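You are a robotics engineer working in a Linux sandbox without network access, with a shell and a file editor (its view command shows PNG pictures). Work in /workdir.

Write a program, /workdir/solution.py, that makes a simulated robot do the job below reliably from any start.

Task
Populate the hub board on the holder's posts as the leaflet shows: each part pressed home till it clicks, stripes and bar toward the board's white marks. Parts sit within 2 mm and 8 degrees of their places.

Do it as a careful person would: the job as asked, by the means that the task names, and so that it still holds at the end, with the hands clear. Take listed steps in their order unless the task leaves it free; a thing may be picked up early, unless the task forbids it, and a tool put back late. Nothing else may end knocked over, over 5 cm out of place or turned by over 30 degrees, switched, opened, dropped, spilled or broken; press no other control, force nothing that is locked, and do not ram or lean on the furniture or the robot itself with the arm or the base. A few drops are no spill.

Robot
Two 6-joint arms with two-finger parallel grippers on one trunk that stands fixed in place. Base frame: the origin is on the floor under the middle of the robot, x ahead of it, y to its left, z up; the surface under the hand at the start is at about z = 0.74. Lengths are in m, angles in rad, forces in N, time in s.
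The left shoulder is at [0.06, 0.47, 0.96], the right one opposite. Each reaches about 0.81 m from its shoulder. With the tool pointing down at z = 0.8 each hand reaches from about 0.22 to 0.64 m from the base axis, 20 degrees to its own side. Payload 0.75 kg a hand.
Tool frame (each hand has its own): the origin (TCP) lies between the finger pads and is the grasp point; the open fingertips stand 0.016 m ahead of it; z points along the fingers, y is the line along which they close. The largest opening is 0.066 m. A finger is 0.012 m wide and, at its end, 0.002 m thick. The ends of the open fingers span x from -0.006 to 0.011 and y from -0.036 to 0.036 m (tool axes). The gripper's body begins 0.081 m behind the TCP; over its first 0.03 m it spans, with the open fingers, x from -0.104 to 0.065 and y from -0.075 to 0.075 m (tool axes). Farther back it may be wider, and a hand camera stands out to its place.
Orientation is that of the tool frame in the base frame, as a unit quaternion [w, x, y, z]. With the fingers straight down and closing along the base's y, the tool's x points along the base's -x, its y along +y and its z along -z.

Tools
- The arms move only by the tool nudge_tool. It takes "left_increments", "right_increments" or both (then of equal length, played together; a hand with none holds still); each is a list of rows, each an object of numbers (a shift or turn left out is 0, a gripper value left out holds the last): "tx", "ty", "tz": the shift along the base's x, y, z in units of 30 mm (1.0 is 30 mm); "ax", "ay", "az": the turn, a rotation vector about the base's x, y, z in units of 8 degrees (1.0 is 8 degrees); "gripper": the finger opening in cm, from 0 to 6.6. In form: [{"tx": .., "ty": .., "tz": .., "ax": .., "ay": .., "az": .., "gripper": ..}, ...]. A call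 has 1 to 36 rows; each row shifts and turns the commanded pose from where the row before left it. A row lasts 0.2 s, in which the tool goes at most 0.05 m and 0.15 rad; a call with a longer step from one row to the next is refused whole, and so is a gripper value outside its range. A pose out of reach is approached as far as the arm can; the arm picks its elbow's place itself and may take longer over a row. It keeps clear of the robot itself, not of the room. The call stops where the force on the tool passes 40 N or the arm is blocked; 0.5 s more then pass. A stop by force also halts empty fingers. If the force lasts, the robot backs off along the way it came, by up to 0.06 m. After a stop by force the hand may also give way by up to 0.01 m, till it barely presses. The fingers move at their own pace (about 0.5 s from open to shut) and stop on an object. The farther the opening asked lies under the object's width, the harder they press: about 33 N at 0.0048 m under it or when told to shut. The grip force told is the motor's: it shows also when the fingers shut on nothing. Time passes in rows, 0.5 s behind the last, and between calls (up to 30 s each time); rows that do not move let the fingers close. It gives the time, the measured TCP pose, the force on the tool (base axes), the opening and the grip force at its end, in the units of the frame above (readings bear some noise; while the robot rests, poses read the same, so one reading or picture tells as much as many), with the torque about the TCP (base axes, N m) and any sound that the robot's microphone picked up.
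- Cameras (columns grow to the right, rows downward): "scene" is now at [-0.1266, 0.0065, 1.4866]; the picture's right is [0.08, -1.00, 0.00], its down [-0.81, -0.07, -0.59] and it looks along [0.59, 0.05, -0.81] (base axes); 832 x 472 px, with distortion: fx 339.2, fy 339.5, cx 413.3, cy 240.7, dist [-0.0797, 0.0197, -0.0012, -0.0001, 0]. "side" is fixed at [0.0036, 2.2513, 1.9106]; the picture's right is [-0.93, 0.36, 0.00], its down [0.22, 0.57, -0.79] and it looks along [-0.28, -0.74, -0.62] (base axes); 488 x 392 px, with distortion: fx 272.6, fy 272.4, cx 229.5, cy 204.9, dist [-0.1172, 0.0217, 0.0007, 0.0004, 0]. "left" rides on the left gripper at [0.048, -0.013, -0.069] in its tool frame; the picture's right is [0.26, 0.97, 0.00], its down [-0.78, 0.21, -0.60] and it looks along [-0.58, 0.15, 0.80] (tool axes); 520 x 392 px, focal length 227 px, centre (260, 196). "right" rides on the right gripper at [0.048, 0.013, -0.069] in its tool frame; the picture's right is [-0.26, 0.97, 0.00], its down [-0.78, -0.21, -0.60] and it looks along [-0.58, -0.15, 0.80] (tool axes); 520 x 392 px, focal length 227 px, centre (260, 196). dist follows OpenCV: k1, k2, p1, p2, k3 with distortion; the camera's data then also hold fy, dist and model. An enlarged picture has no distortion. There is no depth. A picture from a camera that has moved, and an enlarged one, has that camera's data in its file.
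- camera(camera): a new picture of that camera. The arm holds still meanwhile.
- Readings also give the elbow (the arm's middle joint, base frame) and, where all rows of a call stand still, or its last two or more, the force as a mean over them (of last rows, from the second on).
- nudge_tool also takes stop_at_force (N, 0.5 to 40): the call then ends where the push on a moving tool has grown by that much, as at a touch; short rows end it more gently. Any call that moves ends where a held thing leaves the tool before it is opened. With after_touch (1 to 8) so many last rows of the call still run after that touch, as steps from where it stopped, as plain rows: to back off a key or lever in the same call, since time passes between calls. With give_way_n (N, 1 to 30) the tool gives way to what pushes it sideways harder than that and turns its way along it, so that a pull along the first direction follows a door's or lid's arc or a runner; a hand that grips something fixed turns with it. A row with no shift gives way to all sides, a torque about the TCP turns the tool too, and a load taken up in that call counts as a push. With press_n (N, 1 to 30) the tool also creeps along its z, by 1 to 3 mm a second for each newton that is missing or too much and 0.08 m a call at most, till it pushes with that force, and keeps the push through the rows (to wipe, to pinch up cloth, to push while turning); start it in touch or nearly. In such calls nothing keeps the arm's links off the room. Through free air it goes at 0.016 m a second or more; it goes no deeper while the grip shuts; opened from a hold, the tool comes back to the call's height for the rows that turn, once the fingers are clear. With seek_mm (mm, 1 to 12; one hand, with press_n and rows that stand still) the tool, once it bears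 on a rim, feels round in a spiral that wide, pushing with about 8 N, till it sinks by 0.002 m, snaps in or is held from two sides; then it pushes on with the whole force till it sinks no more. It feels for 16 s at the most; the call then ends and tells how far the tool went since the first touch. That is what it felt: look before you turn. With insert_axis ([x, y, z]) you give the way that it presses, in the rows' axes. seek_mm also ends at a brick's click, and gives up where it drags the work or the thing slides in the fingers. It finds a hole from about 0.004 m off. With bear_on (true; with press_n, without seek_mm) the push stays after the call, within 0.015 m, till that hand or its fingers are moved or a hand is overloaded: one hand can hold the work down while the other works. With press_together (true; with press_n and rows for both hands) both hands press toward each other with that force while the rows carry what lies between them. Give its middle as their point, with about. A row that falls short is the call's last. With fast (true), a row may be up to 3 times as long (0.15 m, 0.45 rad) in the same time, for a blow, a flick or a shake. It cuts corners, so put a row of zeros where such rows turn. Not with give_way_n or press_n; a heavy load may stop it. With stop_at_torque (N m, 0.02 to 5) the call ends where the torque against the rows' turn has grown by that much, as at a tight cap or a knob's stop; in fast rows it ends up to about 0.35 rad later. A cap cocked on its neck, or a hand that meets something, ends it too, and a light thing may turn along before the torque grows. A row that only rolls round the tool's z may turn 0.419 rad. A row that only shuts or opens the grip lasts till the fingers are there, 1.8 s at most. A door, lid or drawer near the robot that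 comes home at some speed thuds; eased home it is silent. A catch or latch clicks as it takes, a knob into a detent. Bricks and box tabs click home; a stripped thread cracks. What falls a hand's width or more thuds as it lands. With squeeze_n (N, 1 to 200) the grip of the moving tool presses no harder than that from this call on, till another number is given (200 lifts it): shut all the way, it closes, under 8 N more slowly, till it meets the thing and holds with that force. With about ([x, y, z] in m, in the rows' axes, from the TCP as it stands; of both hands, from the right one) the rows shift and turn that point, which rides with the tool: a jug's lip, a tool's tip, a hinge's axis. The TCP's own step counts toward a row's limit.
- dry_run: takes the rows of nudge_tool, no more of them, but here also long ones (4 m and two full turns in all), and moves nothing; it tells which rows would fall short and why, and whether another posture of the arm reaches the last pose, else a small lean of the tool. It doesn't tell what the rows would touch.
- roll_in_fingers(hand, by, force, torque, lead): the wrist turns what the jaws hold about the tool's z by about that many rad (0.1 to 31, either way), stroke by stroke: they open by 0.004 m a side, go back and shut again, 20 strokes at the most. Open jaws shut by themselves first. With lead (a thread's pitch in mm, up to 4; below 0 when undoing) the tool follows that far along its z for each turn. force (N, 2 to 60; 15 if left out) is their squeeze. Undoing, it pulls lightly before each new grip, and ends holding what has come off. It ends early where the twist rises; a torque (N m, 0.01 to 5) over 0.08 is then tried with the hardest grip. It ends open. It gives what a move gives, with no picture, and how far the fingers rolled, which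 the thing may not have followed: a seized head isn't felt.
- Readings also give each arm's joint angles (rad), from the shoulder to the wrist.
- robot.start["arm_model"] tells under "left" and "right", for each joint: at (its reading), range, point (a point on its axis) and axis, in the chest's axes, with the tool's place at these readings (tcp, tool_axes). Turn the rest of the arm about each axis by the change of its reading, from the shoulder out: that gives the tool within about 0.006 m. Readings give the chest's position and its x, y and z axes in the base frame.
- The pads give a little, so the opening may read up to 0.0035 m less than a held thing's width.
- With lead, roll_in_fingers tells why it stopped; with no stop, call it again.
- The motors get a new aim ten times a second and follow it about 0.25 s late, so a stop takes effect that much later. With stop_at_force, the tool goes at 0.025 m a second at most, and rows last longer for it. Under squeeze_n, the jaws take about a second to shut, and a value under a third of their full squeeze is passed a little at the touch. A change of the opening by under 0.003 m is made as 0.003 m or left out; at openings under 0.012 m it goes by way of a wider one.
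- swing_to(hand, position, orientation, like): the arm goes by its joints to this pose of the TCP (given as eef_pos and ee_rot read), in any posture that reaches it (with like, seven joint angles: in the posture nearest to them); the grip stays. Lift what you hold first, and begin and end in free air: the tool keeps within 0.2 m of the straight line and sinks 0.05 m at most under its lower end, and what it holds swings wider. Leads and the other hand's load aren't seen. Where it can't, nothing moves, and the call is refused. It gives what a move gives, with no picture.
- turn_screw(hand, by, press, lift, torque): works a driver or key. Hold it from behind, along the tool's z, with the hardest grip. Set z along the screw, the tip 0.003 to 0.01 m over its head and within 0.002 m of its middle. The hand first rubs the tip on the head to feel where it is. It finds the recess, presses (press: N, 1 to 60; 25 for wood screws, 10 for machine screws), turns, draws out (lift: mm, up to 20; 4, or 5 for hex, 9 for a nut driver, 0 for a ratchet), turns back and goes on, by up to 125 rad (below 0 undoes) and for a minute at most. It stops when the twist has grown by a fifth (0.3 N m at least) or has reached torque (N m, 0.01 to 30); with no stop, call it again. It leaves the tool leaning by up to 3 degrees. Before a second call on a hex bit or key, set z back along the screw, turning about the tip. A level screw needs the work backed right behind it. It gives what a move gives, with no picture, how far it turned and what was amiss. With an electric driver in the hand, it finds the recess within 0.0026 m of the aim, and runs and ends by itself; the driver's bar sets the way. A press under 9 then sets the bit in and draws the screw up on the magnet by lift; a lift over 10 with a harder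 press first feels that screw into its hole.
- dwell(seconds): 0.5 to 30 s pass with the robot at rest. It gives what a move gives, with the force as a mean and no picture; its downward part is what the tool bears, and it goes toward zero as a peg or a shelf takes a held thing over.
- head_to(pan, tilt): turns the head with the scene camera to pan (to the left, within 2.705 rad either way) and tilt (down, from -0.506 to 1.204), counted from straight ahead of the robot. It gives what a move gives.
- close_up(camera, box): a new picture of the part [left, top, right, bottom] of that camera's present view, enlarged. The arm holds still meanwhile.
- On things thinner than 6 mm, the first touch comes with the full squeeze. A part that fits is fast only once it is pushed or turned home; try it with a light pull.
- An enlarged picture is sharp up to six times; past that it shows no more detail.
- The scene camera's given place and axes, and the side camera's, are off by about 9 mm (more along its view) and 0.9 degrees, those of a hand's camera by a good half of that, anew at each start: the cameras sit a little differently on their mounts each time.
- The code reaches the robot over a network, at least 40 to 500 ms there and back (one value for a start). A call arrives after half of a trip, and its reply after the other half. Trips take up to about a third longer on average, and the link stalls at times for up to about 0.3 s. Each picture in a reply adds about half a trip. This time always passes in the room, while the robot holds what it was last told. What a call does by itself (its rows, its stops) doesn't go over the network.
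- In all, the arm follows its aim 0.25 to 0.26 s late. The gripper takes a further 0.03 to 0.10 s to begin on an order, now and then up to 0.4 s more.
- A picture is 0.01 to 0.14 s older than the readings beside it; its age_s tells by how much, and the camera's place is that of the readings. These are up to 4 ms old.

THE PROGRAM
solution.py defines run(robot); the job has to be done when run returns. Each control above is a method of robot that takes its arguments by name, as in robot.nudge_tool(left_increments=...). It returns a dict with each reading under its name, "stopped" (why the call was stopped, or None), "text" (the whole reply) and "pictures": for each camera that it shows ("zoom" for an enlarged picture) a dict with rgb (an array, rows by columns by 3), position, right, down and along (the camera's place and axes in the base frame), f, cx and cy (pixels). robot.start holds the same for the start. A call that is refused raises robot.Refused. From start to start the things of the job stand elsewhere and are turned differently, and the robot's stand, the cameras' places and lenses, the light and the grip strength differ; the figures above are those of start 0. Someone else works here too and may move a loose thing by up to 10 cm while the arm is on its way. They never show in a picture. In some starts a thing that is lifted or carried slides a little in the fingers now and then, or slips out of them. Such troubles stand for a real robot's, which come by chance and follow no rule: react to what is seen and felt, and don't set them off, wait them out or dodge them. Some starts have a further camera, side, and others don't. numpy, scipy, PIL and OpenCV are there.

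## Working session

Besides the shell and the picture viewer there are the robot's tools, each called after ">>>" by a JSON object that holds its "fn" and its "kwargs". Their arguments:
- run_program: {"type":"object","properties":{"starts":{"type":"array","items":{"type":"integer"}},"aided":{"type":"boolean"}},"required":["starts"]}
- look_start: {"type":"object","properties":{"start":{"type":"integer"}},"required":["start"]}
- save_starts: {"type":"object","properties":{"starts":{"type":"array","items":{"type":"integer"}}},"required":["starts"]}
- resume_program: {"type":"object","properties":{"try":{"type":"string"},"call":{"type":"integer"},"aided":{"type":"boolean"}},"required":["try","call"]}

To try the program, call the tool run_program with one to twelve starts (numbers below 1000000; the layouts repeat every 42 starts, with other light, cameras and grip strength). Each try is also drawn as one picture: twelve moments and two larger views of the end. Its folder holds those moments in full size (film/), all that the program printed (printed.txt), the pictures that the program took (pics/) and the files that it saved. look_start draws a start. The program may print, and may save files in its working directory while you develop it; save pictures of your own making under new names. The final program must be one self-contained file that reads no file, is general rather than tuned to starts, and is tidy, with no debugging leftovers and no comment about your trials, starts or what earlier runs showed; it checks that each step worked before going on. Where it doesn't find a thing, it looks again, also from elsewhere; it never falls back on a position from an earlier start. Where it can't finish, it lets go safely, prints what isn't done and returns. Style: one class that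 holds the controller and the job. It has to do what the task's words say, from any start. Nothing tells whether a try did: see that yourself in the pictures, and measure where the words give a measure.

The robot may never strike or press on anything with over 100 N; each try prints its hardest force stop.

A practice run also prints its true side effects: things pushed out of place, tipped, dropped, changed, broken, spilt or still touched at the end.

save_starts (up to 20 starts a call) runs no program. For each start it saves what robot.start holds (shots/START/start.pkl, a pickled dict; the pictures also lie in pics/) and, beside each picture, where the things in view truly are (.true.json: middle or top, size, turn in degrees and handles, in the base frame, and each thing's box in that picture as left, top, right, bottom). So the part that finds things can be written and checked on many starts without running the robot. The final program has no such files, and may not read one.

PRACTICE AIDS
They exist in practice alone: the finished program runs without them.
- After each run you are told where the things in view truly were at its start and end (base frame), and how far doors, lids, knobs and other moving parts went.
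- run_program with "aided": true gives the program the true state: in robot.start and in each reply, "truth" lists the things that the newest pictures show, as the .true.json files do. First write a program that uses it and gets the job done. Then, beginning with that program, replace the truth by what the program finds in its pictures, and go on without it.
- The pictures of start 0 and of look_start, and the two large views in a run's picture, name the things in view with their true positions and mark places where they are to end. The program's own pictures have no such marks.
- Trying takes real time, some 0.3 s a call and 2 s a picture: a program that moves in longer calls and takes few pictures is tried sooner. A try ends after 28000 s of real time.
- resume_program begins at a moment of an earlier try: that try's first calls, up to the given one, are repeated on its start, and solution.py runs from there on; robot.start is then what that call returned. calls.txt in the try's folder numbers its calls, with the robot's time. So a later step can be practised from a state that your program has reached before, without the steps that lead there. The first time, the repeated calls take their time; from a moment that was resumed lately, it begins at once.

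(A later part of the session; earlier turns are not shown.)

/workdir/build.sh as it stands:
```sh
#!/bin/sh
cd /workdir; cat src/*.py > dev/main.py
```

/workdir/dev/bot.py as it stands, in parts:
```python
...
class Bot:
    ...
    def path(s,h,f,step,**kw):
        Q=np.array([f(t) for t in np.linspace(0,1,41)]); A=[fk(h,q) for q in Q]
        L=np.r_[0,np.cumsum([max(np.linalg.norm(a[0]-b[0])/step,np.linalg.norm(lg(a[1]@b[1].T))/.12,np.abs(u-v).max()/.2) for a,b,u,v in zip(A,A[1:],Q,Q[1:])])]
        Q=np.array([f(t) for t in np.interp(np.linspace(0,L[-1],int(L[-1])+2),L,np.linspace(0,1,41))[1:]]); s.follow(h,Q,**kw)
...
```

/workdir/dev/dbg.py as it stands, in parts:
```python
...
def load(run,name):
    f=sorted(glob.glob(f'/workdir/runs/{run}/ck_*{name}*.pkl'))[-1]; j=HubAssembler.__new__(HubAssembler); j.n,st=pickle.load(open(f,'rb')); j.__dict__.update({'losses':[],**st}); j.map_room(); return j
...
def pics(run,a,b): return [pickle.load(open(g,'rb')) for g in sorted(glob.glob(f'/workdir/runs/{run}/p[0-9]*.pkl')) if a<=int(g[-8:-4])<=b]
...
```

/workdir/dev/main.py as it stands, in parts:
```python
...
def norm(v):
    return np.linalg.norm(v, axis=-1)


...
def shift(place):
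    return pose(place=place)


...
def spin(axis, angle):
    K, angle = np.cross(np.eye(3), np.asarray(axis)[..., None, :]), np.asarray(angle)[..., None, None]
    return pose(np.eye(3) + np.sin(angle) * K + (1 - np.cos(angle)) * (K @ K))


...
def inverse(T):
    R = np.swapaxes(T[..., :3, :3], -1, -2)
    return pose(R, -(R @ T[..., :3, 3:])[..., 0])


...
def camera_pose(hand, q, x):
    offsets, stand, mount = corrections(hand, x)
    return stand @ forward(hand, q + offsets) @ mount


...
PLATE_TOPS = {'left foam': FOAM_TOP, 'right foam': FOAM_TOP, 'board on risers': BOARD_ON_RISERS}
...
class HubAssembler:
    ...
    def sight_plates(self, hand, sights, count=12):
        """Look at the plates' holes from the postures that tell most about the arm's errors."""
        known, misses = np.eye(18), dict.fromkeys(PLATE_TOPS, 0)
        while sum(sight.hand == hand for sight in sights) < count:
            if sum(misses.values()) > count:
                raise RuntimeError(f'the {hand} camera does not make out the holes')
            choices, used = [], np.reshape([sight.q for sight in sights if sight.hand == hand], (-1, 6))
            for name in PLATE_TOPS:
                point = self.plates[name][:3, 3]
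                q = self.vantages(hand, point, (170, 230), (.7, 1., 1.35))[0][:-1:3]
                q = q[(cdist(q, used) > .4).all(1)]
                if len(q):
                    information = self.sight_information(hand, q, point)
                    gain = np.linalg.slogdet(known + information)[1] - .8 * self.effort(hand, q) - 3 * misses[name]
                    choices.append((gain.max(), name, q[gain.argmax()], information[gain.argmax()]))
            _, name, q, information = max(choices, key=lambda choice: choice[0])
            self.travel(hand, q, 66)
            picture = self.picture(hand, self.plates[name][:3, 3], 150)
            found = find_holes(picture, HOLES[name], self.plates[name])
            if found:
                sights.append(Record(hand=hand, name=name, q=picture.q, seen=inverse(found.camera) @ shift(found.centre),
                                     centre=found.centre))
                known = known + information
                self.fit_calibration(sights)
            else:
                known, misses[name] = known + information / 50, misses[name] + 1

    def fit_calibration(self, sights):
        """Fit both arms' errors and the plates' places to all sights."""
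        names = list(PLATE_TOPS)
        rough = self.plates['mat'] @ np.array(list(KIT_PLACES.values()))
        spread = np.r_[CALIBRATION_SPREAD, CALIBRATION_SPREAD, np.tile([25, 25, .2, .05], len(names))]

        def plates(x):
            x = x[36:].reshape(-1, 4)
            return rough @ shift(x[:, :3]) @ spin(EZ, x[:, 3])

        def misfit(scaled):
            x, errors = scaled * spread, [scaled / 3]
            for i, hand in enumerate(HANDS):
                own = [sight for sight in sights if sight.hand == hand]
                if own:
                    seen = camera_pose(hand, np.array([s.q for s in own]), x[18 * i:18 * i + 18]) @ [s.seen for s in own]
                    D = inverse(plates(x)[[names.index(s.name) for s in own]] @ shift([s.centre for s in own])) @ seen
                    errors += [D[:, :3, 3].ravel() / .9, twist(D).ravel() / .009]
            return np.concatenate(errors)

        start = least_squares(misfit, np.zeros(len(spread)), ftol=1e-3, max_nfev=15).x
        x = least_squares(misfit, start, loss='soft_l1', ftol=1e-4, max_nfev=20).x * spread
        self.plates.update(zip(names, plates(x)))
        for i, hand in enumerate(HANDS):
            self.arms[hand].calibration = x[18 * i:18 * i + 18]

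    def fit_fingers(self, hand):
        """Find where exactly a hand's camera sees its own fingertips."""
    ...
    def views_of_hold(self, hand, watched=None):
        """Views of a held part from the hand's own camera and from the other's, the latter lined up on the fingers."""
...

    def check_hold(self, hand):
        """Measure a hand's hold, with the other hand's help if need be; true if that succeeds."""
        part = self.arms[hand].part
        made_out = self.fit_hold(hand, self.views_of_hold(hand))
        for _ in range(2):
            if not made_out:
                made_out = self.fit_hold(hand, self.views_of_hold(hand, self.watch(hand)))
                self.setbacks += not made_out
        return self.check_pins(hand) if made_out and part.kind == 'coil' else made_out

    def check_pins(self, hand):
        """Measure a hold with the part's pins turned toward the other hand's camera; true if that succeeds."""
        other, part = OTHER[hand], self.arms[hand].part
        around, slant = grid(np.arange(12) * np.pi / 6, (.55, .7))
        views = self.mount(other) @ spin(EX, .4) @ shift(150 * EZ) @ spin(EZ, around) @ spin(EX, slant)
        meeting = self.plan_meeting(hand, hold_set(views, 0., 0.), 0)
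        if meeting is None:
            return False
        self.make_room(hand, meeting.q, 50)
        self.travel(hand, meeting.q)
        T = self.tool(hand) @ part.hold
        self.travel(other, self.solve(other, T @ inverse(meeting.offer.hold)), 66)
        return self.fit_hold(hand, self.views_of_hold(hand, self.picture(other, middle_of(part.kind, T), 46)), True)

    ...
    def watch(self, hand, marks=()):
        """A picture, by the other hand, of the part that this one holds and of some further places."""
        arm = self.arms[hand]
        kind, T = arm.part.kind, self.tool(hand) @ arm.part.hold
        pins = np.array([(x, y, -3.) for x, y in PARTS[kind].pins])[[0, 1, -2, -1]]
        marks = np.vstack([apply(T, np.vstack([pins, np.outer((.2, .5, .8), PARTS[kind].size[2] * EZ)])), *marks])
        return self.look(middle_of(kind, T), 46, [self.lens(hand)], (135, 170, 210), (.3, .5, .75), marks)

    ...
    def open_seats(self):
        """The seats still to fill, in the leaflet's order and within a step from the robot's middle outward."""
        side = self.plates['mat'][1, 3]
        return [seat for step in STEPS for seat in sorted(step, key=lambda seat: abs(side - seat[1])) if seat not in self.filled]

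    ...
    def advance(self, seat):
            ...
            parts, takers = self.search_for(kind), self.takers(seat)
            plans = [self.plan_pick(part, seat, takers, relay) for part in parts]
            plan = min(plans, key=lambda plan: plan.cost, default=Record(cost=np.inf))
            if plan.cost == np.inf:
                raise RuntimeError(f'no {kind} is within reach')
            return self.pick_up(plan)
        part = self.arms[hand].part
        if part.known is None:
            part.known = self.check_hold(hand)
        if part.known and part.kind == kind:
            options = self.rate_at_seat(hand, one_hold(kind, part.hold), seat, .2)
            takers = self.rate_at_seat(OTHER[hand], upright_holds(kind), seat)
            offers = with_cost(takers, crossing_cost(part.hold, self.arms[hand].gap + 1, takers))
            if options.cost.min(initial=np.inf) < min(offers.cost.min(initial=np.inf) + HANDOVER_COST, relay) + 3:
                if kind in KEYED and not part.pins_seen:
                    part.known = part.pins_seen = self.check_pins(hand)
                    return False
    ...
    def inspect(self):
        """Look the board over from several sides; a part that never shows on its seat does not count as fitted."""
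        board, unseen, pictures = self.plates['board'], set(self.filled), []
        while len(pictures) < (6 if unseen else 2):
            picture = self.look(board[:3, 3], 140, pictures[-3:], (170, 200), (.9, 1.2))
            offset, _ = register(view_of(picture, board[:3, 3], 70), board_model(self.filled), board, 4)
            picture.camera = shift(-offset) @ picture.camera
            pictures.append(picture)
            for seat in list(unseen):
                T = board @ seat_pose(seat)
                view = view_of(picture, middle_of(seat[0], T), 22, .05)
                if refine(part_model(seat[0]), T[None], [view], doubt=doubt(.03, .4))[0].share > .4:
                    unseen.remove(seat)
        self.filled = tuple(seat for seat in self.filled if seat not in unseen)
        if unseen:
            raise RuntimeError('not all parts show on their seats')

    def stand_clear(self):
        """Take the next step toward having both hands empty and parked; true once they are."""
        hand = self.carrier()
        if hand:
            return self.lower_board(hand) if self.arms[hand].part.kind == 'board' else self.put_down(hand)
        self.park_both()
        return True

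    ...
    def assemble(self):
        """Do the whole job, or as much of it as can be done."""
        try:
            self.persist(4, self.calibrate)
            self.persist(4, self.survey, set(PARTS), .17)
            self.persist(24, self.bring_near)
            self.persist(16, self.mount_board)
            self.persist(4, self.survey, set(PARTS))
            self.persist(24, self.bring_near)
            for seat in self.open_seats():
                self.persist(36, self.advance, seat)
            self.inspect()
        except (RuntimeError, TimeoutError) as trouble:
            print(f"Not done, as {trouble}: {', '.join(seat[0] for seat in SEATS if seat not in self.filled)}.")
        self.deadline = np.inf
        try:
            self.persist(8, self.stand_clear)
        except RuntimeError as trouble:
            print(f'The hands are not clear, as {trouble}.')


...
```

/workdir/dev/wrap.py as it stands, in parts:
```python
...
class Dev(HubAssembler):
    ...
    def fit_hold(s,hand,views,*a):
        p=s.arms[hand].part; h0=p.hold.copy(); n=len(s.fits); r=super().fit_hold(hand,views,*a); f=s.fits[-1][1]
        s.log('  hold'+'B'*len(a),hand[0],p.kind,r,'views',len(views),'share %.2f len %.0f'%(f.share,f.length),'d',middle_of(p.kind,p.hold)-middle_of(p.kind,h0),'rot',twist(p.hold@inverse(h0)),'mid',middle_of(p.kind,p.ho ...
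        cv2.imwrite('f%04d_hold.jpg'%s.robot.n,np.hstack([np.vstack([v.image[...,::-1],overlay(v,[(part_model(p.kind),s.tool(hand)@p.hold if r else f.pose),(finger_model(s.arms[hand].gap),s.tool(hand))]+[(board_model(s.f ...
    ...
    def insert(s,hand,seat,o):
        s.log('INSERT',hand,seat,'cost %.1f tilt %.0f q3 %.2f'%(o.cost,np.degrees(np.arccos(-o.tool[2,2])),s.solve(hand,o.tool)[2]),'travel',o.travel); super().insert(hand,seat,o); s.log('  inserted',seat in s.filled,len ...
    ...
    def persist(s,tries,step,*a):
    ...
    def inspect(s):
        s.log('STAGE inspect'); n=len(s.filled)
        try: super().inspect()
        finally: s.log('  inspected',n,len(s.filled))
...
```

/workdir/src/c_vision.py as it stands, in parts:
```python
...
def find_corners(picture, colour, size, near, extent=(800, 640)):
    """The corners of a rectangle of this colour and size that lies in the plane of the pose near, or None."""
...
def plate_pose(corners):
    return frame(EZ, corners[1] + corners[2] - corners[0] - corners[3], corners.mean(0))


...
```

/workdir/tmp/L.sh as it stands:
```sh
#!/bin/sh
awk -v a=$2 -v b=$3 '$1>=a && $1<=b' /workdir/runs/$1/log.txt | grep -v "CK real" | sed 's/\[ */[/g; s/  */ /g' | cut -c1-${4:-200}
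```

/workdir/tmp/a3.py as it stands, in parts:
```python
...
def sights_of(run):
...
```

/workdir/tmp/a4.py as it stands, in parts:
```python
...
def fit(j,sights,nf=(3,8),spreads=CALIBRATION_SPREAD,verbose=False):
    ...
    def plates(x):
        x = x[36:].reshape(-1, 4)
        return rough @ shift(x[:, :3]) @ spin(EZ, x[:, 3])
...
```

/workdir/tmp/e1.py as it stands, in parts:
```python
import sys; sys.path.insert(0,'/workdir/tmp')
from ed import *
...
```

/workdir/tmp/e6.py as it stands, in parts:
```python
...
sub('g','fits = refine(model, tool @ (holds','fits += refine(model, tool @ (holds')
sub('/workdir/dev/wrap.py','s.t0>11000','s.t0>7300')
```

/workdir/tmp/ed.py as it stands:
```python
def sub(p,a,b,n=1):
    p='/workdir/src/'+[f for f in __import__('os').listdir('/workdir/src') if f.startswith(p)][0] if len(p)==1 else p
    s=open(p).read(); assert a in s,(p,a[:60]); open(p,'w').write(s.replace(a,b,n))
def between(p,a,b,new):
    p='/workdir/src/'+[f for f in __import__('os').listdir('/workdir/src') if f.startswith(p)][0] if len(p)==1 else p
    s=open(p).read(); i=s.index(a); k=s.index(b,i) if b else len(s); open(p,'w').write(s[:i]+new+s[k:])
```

```bash
cd /workdir; cat tmp/a4.py; cat tmp/a5.py; cat > tmp/e2.py <<'EOF'
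import sys; sys.path.insert(0,'/workdir/tmp')
from ed import *
between('g','    def check_hold(','    def check_pins(','''    def check_hold(self, hand):
        """Measure a hand's hold, with the other hand's help if need be; if that fails, the hold counts as unknown."""
        part = self.arms[hand].part
        part.known = False
        made_out = self.fit_hold(hand, self.views_of_hold(hand)) and self.setbacks < 1
        for _ in range(2):
            if not made_out:
                made_out = self.fit_hold(hand, self.views_of_hold(hand, self.watch(hand)))
                self.setbacks += not made_out
        part.known = self.check_pins(hand) if made_out and part.kind == 'coil' else made_out

''')
sub('g',"part.known = self.check_hold(hand)","self.check_hold(hand)")
sub('g','''        if unseen:
            raise RuntimeError('not all parts show on their seats')
''','''        if unseen:
            raise RuntimeError('not all parts show on their seats')
        return True

    def fit_parts(self):
        """Fill the open seats; true once all parts show on theirs."""
        for seat in self.open_seats():
            self.persist(30, self.advance, seat)
        return self.inspect()
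''')
sub('g','''            for seat in self.open_seats():
                self.persist(36, self.advance, seat)
            self.inspect()
''','''            self.persist(3, self.fit_parts)
''')
sub('/workdir/dev/wrap.py',"try: super().inspect()","try: return super().inspect()")
EOF
python3 tmp/e2.py; ./build.sh
```

```text
from a3 import *
def fit(j,sights,nf=(3,8),spreads=CALIBRATION_SPREAD,verbose=False):
    names = list(PLATE_TOPS)
    rough = j.plates['mat'] @ np.array(list(KIT_PLACES.values()))
    spread = np.r_[spreads, spreads, np.tile([25, 25, .2, .05], len(names))]
    def plates(x):
        x = x[36:].reshape(-1, 4)
        return rough @ shift(x[:, :3]) @ spin(EZ, x[:, 3])
    def res(x):
        out=[]
        for i, hand in enumerate(HANDS):
            own = [sight for sight in sights if sight.hand == hand]
            seen = camera_pose(hand, np.array([s.q for s in own]), x[18 * i:18 * i + 18]) @ [s.seen for s in own]
            out.append(inverse(plates(x)[[names.index(s.name) for s in own]] @ shift([s.centre for s in own])) @ seen)
        return np.concatenate(out)
    def misfit(scaled):
        D=res(scaled*spread)
        return np.r_[scaled/3,D[:, :3, 3].ravel() / .9, twist(D).ravel() / .009]
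    start = least_squares(misfit, np.zeros(len(spread)), max_nfev=nf[0]).x
    r = least_squares(misfit, start, loss='soft_l1', max_nfev=nf[1]); x=r.x * spread
    return x,res(x),r.cost,plates(x)
if __name__=='__main__':
  for run in sys.argv[1:]:
    j=load(run,'calibrate'); S=sights_of(run)
    for nf in ((3,8),(30,80)):
        x,D,c,P=fit(j,S,nf)
        L=np.array([s.hand=='left' for s in S])
        print(run,'cost %.0f'%c,'rms L',np.sqrt((D[L,:3,3]**2).mean(0)),'R',np.sqrt((D[~L,:3,3]**2).mean(0)),'max %.1f'%norm(D[:,:3,3]).max(),'j4 %.3f %.3f'%(x[3],x[21]),'board',P[2,:2,3],'min score %.2f'%min(s.score for s in S))
from a4 import *
for run in sys.argv[1:]:
    j=load(run,'calibrate'); S=sights_of(run)
    p=[p for p in pics(run,0,8) if p.hand=='scene'][1]; table=shift([450, 0, MAT_TOP]) @ spin(EZ, -np.pi / 2)
    P0=j.plates['board on risers'][:2,3]
    R=np.array([(inverse(j.plates[s.name]@shift(s.centre))@camera_pose(s.hand,s.q,j.arms[s.hand].calibration)@s.seen)[:3,3] for s in S])
    j.plates['mat']=plate_pose(find_corners(p,'mat',MAT_SIZE,table))
    print(run,'online',P0,'max res %.1f'%norm(R).max())
    for nf in ((3,8),(10,8),(30,80)):
        x,D,c,P=fit(j,S,nf)
        print('   cost %.1f'%c,'max %.1f'%norm(D[:,:3,3]).max(),'j4 %.3f %.3f'%(x[3],x[21]),'board',P[2,:2,3])
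```

```bash
cd /workdir/tmp; cat > b2.py <<'EOF'
from a4 import *
for run in sys.argv[1:]:
    j=load(run,'calibrate'); S=sights_of(run)
    p=[p for p in pics(run,0,8) if p.hand=='scene'][1]; table=shift([450, 0, MAT_TOP]) @ spin(EZ, -np.pi / 2)
    def res():
        R=norm(np.array([(inverse(j.plates[s.name]@shift(s.centre))@camera_pose(s.hand,s.q,j.arms[s.hand].calibration)@s.seen)[:3,3] for s in S]))
        return 'max %.1f q75 %.1f'%(R.max(),np.quantile(R,.75))
    a=res(); P0=j.plates['board on risers'][:2,3]
    j.plates['mat']=plate_pose(find_corners(p,'mat',MAT_SIZE,table))
    t=time.time(); j.fit_calibration(S); t=time.time()-t
    x,D,c,P=fit(j,S,(30,80))
    print(run,'online',P0,a,'| new',j.plates['board on risers'][:2,3],res(),'%.1fs'%t,'| full',P[2,:2,3],flush=True)
EOF
export OMP_NUM_THREADS=1; python3 b2.py $(ls ../runs | grep "04[46]_")
```

```text
044_start52 online [559.56 194.08] max 0.6 q75 0.3 | new [559.56 194.08] max 0.6 q75 0.3 0.8s | full [559.56 194.08]
044_start53 online [561.41 192.93] max 0.8 q75 0.4 | new [561.04 192.84] max 0.8 q75 0.4 0.9s | full [561.04 192.84]
044_start55 online [519.44  43.02] max 0.8 q75 0.4 | new [519.44  43.02] max 0.8 q75 0.4 0.8s | full [519.44  43.02]
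miss 16 left right foam
044_start60 online [573.76 201.06] max 4.1 q75 0.9 | new [569.63 201.81] max 0.7 q75 0.4 0.9s | full [569.63 201.81]
miss 10 left right foam
miss 40 right right foam
miss 47 right right foam
044_start75 online [562.92 188.45] max 0.8 q75 0.4 | new [562.92 188.45] max 0.8 q75 0.4 0.9s | full [562.92 188.45]
044_start84 online [518.5 138.6] max 0.7 q75 0.4 | new [518.48 138.61] max 0.7 q75 0.4 0.8s | full [518.48 138.6 ]
046_start127 online [510.78 255.53] max 1.4 q75 0.4 | new [510.75 255.48] max 1.4 q75 0.5 0.8s | full [510.75 255.48]
046_start130 online [518.07 192.88] max 0.8 q75 0.3 | new [518.11 192.9 ] max 0.8 q75 0.3 0.8s | full [518.11 192.9 ]
046_start131 online [515.28 248.31] max 0.5 q75 0.3 | new [515.33 248.35] max 0.5 q75 0.3 0.8s | full [515.33 248.35]
046_start134 online [509.77 145.84] max 0.6 q75 0.3 | new [509.77 145.85] max 0.6 q75 0.3 0.7s | full [509.77 145.85]
046_start137 online [558.51 197.22] max 1.0 q75 0.4 | new [558.18 196.99] max 1.0 q75 0.4 0.8s | full [558.18 196.99]
046_start146 online [562.55 196.17] max 0.9 q75 0.4 | new [562.56 196.14] max 1.0 q75 0.4 0.7s | full [562.56 196.14]
046_start150 online [564.79 150.73] max 0.8 q75 0.4 | new [564.39 150.26] max 0.6 q75 0.4 0.8s | full [564.39 150.26]
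046_start151 online [567.45 139.32] max 0.6 q75 0.4 | new [567.51 139.32] max 0.5 q75 0.4 0.8s | full [567.51 139.32]
046_start153 online [565.61 197.5 ] max 0.6 q75 0.3 | new [565.61 197.5 ] max 0.6 q75 0.3 0.7s | full [565.61 197.5 ]
046_start158 online [572.97 206.05] max 10.7 q75 2.1 | new [565.18 201.3 ] max 0.9 q75 0.4 0.9s | full [565.18 201.3 ]
046_start162 online [515.69 147.12] max 0.7 q75 0.3 | new [515.7  147.11] max 0.7 q75 0.3 0.7s | full [515.7  147.11]
046_start167 online [518.73  45.43] max 0.5 q75 0.3 | new [518.76  45.37] max 0.5 q75 0.4 0.7s | full [518.76  45.37]
```

```bash
cd /workdir; cat > tmp/e3.py <<'EOF'
import sys; sys.path.insert(0,'/workdir/tmp')
from ed import *
sub('e','''                known = known + information
                self.fit_calibration(sights)
            else:
                known, misses[name] = known + information / 50, misses[name] + 1
''','''                known, agreeing = known + information, self.fit_calibration(sights)
            else:
                known, misses[name] = known + information / 50, misses[name] + 1
        if not agreeing:
            raise RuntimeError(f'the sights of the {hand} camera do not agree')
''')
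sub('e',"known, misses = np.eye(18), dict.fromkeys(PLATE_TOPS, 0)","known, misses, agreeing = np.eye(18), dict.fromkeys(PLATE_TOPS, 0), False")
sub('e','''places to all sights."""''','''places to all sights; true if they agree."""''')
sub('e','''        x = least_squares(misfit, start, loss='soft_l1', ftol=1e-4, max_nfev=20).x * spread
''','''        fit = least_squares(misfit, start, loss='soft_l1', ftol=1e-4, max_nfev=20)
        x = fit.x * spread
''')
sub('e','''            self.arms[hand].calibration = x[18 * i:18 * i + 18]
''','''            self.arms[hand].calibration = x[18 * i:18 * i + 18]
        return np.quantile(np.abs(fit.fun), .9) < 1.3
''')
EOF
python3 tmp/e3.py; ./build.sh; cd tmp; cat > b3.py <<'EOF'
from a4 import *
import main
ls=main.least_squares; last=[]
def spy(*a,**k): r=ls(*a,**k); last.append(r); return r
main.least_squares=spy
for run in sys.argv[1:]:
    j=load(run,'calibrate'); S=sights_of(run); o=[]
    for s in (S[:12],S):
        ok=j.fit_calibration(s); o.append('%s %.2f n%d/%d'%(ok,np.quantile(abs(last[-1].fun),.9),last[-2].nfev,last[-1].nfev))
    print(run,o,flush=True)
EOF
export OMP_NUM_THREADS=1; python3 b3.py $(ls ../runs | grep "046_")
```

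```text
046_start127 ['True 0.26 n5/3', 'True 0.30 n5/3']
046_start130 ['True 0.25 n4/3', 'True 0.28 n5/3']
046_start131 ['True 0.28 n5/3', 'True 0.28 n6/3']
046_start134 ['True 0.23 n5/3', 'True 0.20 n5/3']
046_start137 ['True 0.31 n5/3', 'True 0.29 n5/3']
046_start146 ['True 0.23 n5/2', 'True 0.31 n5/3']
046_start150 ['True 0.23 n5/2', 'True 0.31 n6/3']
046_start151 ['True 0.20 n5/2', 'True 0.28 n5/3']
046_start153 ['True 0.18 n5/2', 'True 0.21 n5/3']
046_start158 ['True 0.35 n5/3', 'True 0.34 n6/3']
046_start162 ['True 0.18 n4/4', 'True 0.28 n5/3']
046_start167 ['True 0.22 n5/3', 'True 0.27 n5/3']
```

```bash
cd /workdir; sh tmp/L.sh 046_start167 560 760 230 | grep -v settle | head -70
```

```text
561 t1390 closed gap 7.2 for 8.4 err [-0.47 0.51 -0.38] [-0. -0. -0.]
563 t1392 hold l fuse True views 1 share 0.60 len 47 d [-0.24 -0.06 -0.53] rot [-0.04 0.01 0. ] mid [0. -0.05 14.86] gap 7.2 bite [8.31 0.85]
563 t1392 HANDOVER from left cost 4.7 offer 4.2 at [343. -36. 803.] w 8.4
570 t1407 hold l fuse True views 2 share 0.63 len 78 d [-0.3 0.23 1.37] rot [0. -0.04 0. ] mid [-0.3 0.17 16.23] gap 7.2 bite [2.88 1.46]
570 t1407 last fit 0.63
576 t1419 closed gap 7.2 for 8.4 err [0.42 -0.04 0.19] [0. 0. 0.]
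579 t1423 hold r fuse True views 1 share 0.72 len 27 d [0.87 0.33 0.08] rot [0. -0.03 0.01] mid [1.46 0.33 18.57] gap 7.2 bite [9.97 0.34]
579 t1423 INSERT right ('fuse', 42, -23) cost 1.9 tilt 32 q3 1.77 travel 9.0
586 t1442 hold r fuse True views 2 share 0.68 len 48 d [-1.51 0.04 1.96] rot [-0. 0.1 0. ] mid [-0.05 0.36 20.53] gap 7.2 bite [2.42 0.89]
586 t1442 board d [-0.22 -0.15 0.05] [-0.24 1.34 1.14] share 0.69 | tips [0.53 0.56 3.26] rot [0.1 -0. -0.01]
589 t1450 feel 1.1,2.0,-0.6/2/8N -1.0,-1.4,-3.5/4/4N
593 t1455 hold r fuse True views 2 share 0.61 len 52 d [0.04 -0.07 0.01] rot [0. -0.02 0.01] mid [-0.01 0.3 20.55] gap 7.2 bite [2.25 0.96]
593 t1455 board d [0.15 -0.63 -0.13] [-0.1 -0.1 -0.63] share 0.7 | tips [0.57 -0.45 -3.12] rot [-0.01 0.01 -0. ]
597 t1460 TEXT heard: snap
598 t1462 press way 2.2 0.1,-0.6,-0.5/6N 0.1,-0.7,-0.4/8N 0.1,-0.8,-0.5/10N -0.1,-0.7,-1.3/10N -0.2,-0.3,-1.4/-4N
600 t1465 inserted True 6
600 t1465 STAGE ('small_cap', -42, -4) {}
600 t1465 SURVEY ()
603 t1476 surveyed 12 -> 12 {}
603 t1476 PICK left small_cap [331. 41. 764.] cost 4.7 own 2.6 tilt 31 hz -0.87 w 7.8 9.0 bite [25.36 0. ]
605 t1484 last fit 0.80
612 t1499 closed gap 7.6 for 7.8 err [-0.1 -0.32 -2.33] [-0. -0. 0.]
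613 t1501 TEXT stopped in row 7 (left hand): the held thing left the tool; the commanded pose is now the measured one
613 t1501 TROUBLE the left arm fell short: stopped in row 7 (left hand): the held thing left the tool; the commanded pose is now the measured one
615 t1505 SURVEY ()
621 t1519 examine [329. 41. 762.] small_cap [330.4 41.5 764.4] [-0.12 0.05 0.99] beside 0.04 small_cap:36/0.75 small_cap:35/0.74 large_cap:5/0.12
621 t1519 surveyed 11 -> 12 {}
621 t1519 PICK left small_cap [330. 42. 764.] cost 4.3 own 2.1 tilt 30 hz -0.87 w 7.8 9.0 bite [23.71 0. ]
623 t1532 last fit 0.83
627 t1539 closed gap 7.2 for 7.8 err [-0.94 -0.05 0.59] [0. -0. -0.01]
628 t1541 TEXT stopped in row 8 (left hand): the force on the tool passed its limit at 40 N (the readings are from after the stop); the commanded pose is now the measured one
628 t1541 TROUBLE the left arm fell short: stopped in row 8 (left hand): the force on the tool passed its limit at 40 N (the readings are from after the stop); the commanded pose is now the measured one
631 t1547 SURVEY ()
637 t1564 examine [332. 46. 762.] small_cap [330.2 43. 763.5] [-0.26 0.05 0.96] beside 0.04 small_cap:43/0.75 small_cap:33/0.59 large_cap:25/0.38
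637 t1564 surveyed 11 -> 12 {}
637 t1564 PICK left small_cap [330. 43. 764.] cost 3.1 own 2.5 tilt 38 hz -0.77 w 7.8 9.0 bite [20.41 0. ]
639 t1578 last fit 0.77
643 t1586 closed gap 7.2 for 7.8 err [1.07 -0.17 -0.13] [-0. -0. 0.]
644 t1588 TEXT stopped in row 7 (left hand): the force on the tool passed its limit at 40 N (the readings are from after the stop); the commanded pose is now the measured one
644 t1588 TROUBLE the left arm fell short: stopped in row 7 (left hand): the force on the tool passed its limit at 40 N (the readings are from after the stop); the commanded pose is now the measured one
647 t1592 hold l small_cap True views 1 share 0.69 len 75 d [4.13 0.03 1.31] rot [0.05 0.28 0.03] mid [12.56 0.08 15.97] gap 7.2 bite [7.66 0. ]
647 t1592 INSERT left ('small_cap', -42, -4) cost 4.3 tilt 55 q3 1.24 travel 9.0
653 t1610 hold l small_cap True views 2 share 0.67 len 128 d [-0.03 0.06 0.07] rot [0.02 0.01 0. ] mid [12.52 0.14 16.04] gap 7.2 bite [7.84 0. ]
653 t1610 board d [0.38 -0.39 -0.12] [-0.2 2.2 0.94] share 0.71 | tips [-0.15 0.77 5.51] rot [-0.02 -0.01 -0.02]
656 t1618 feel -0.0,-0.3,-3.0/4/4N
659 t1619 hold l small_cap True views 2 share 0.52 len 127 d [0.01 0.06 -0.06] rot [0.02 -0. 0.01] mid [12.54 0.2 15.98] gap 7.2 bite [7.83 0. ]
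659 t1619 board d [0.07 0.11 0. ] [-1.44 -0.6 0.41] share 0.68 | tips [0.36 -0.06 -2.81] rot [-0. -0.01 -0.01]
660 t1622 TEXT heard: snap
661 t1623 press way 2.5 -0.5,0.8,-1.5/5N -0.4,0.9,-1.2/-2N
663 t1627 inserted True 7
663 t1627 STAGE ('small_cap', -14, -4) {}
663 t1627 SURVEY ()
666 t1637 surveyed 11 -> 11 {}
666 t1637 PICK left small_cap [457. 169. 744.] cost 9.0 own 2.5 tilt 0 hz -0.00 w 7.8 9.0 bite [10.65 0. ]
668 t1644 last fit 0.79
675 t1658 closed gap 6.8 for 7.8 err [0.28 0.22 -0.56] [0. 0. -0.]
677 t1660 hold l small_cap True views 1 share 0.68 len 94 d [-0.05 0.21 -1.07] rot [0.15 -0.01 0.01] mid [7.1 0.21 13.25] gap 6.8 bite [15.98 0. ]
677 t1660 HANDOVER from left cost 4.0 offer 3.5 at [379. 9. 803.] w 7.8
684 t1680 hold l small_cap True views 2 share 0.73 len 158 d [0.26 -0.1 -0.5 ] rot [0.02 0.01 -0.01] mid [7.36 0.11 12.75] gap 6.8 bite [15.77 0. ]
684 t1680 last fit 0.73
688 t1686 closed gap 6.8 for 7.8 err [0.49 -0.1 0.01] [0. -0. 0.01]
691 t1691 hold r small_cap True views 1 share 0.69 len 74 d [0.29 0.07 0.26] rot [-0.03 -0. -0.01] mid [8.65 0.07 19.45] gap 6.8 bite [10.52 0. ]
691 t1691 INSERT right ('small_cap', -14, -4) cost 1.7 tilt 20 q3 1.41 travel 9.0
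698 t1710 hold r small_cap True views 2 share 0.69 len 115 d [-0.1 -0.15 0.43] rot [0.02 0.01 0.02] mid [8.54 -0.08 19.88] gap 6.8 bite [8.32 0. ]
698 t1710 board d [-0.6 0.14 -0.22] [0.91 -1.64 -4.08] share 0.72 | tips [2.58 0.68 4.45] rot [-0. -0.02 -0.02]
704 t1724 feel 1.8,1.5,-0.5/5/8N 0.0,-0.0,-3.4/6/4N
707 t1726 hold r small_cap True views 2 share 0.59 len 119 d [0.18 -0.05 -0.19] rot [-0. 0.02 -0.02] mid [8.73 -0.13 19.69] gap 6.8 bite [9.01 0. ]
707 t1726 board d [-0.03 0.09 0.14] [0.35 0.03 0.96] share 0.7 | tips [-0.18 0.39 -3.31] rot [-0.01 -0.01 0.02]
708 t1729 TEXT heard: snap
709 t1730 press way 2.0 -0.6,-0.4,-1.2/6N -0.2,-0.3,-1.2/-2N
```

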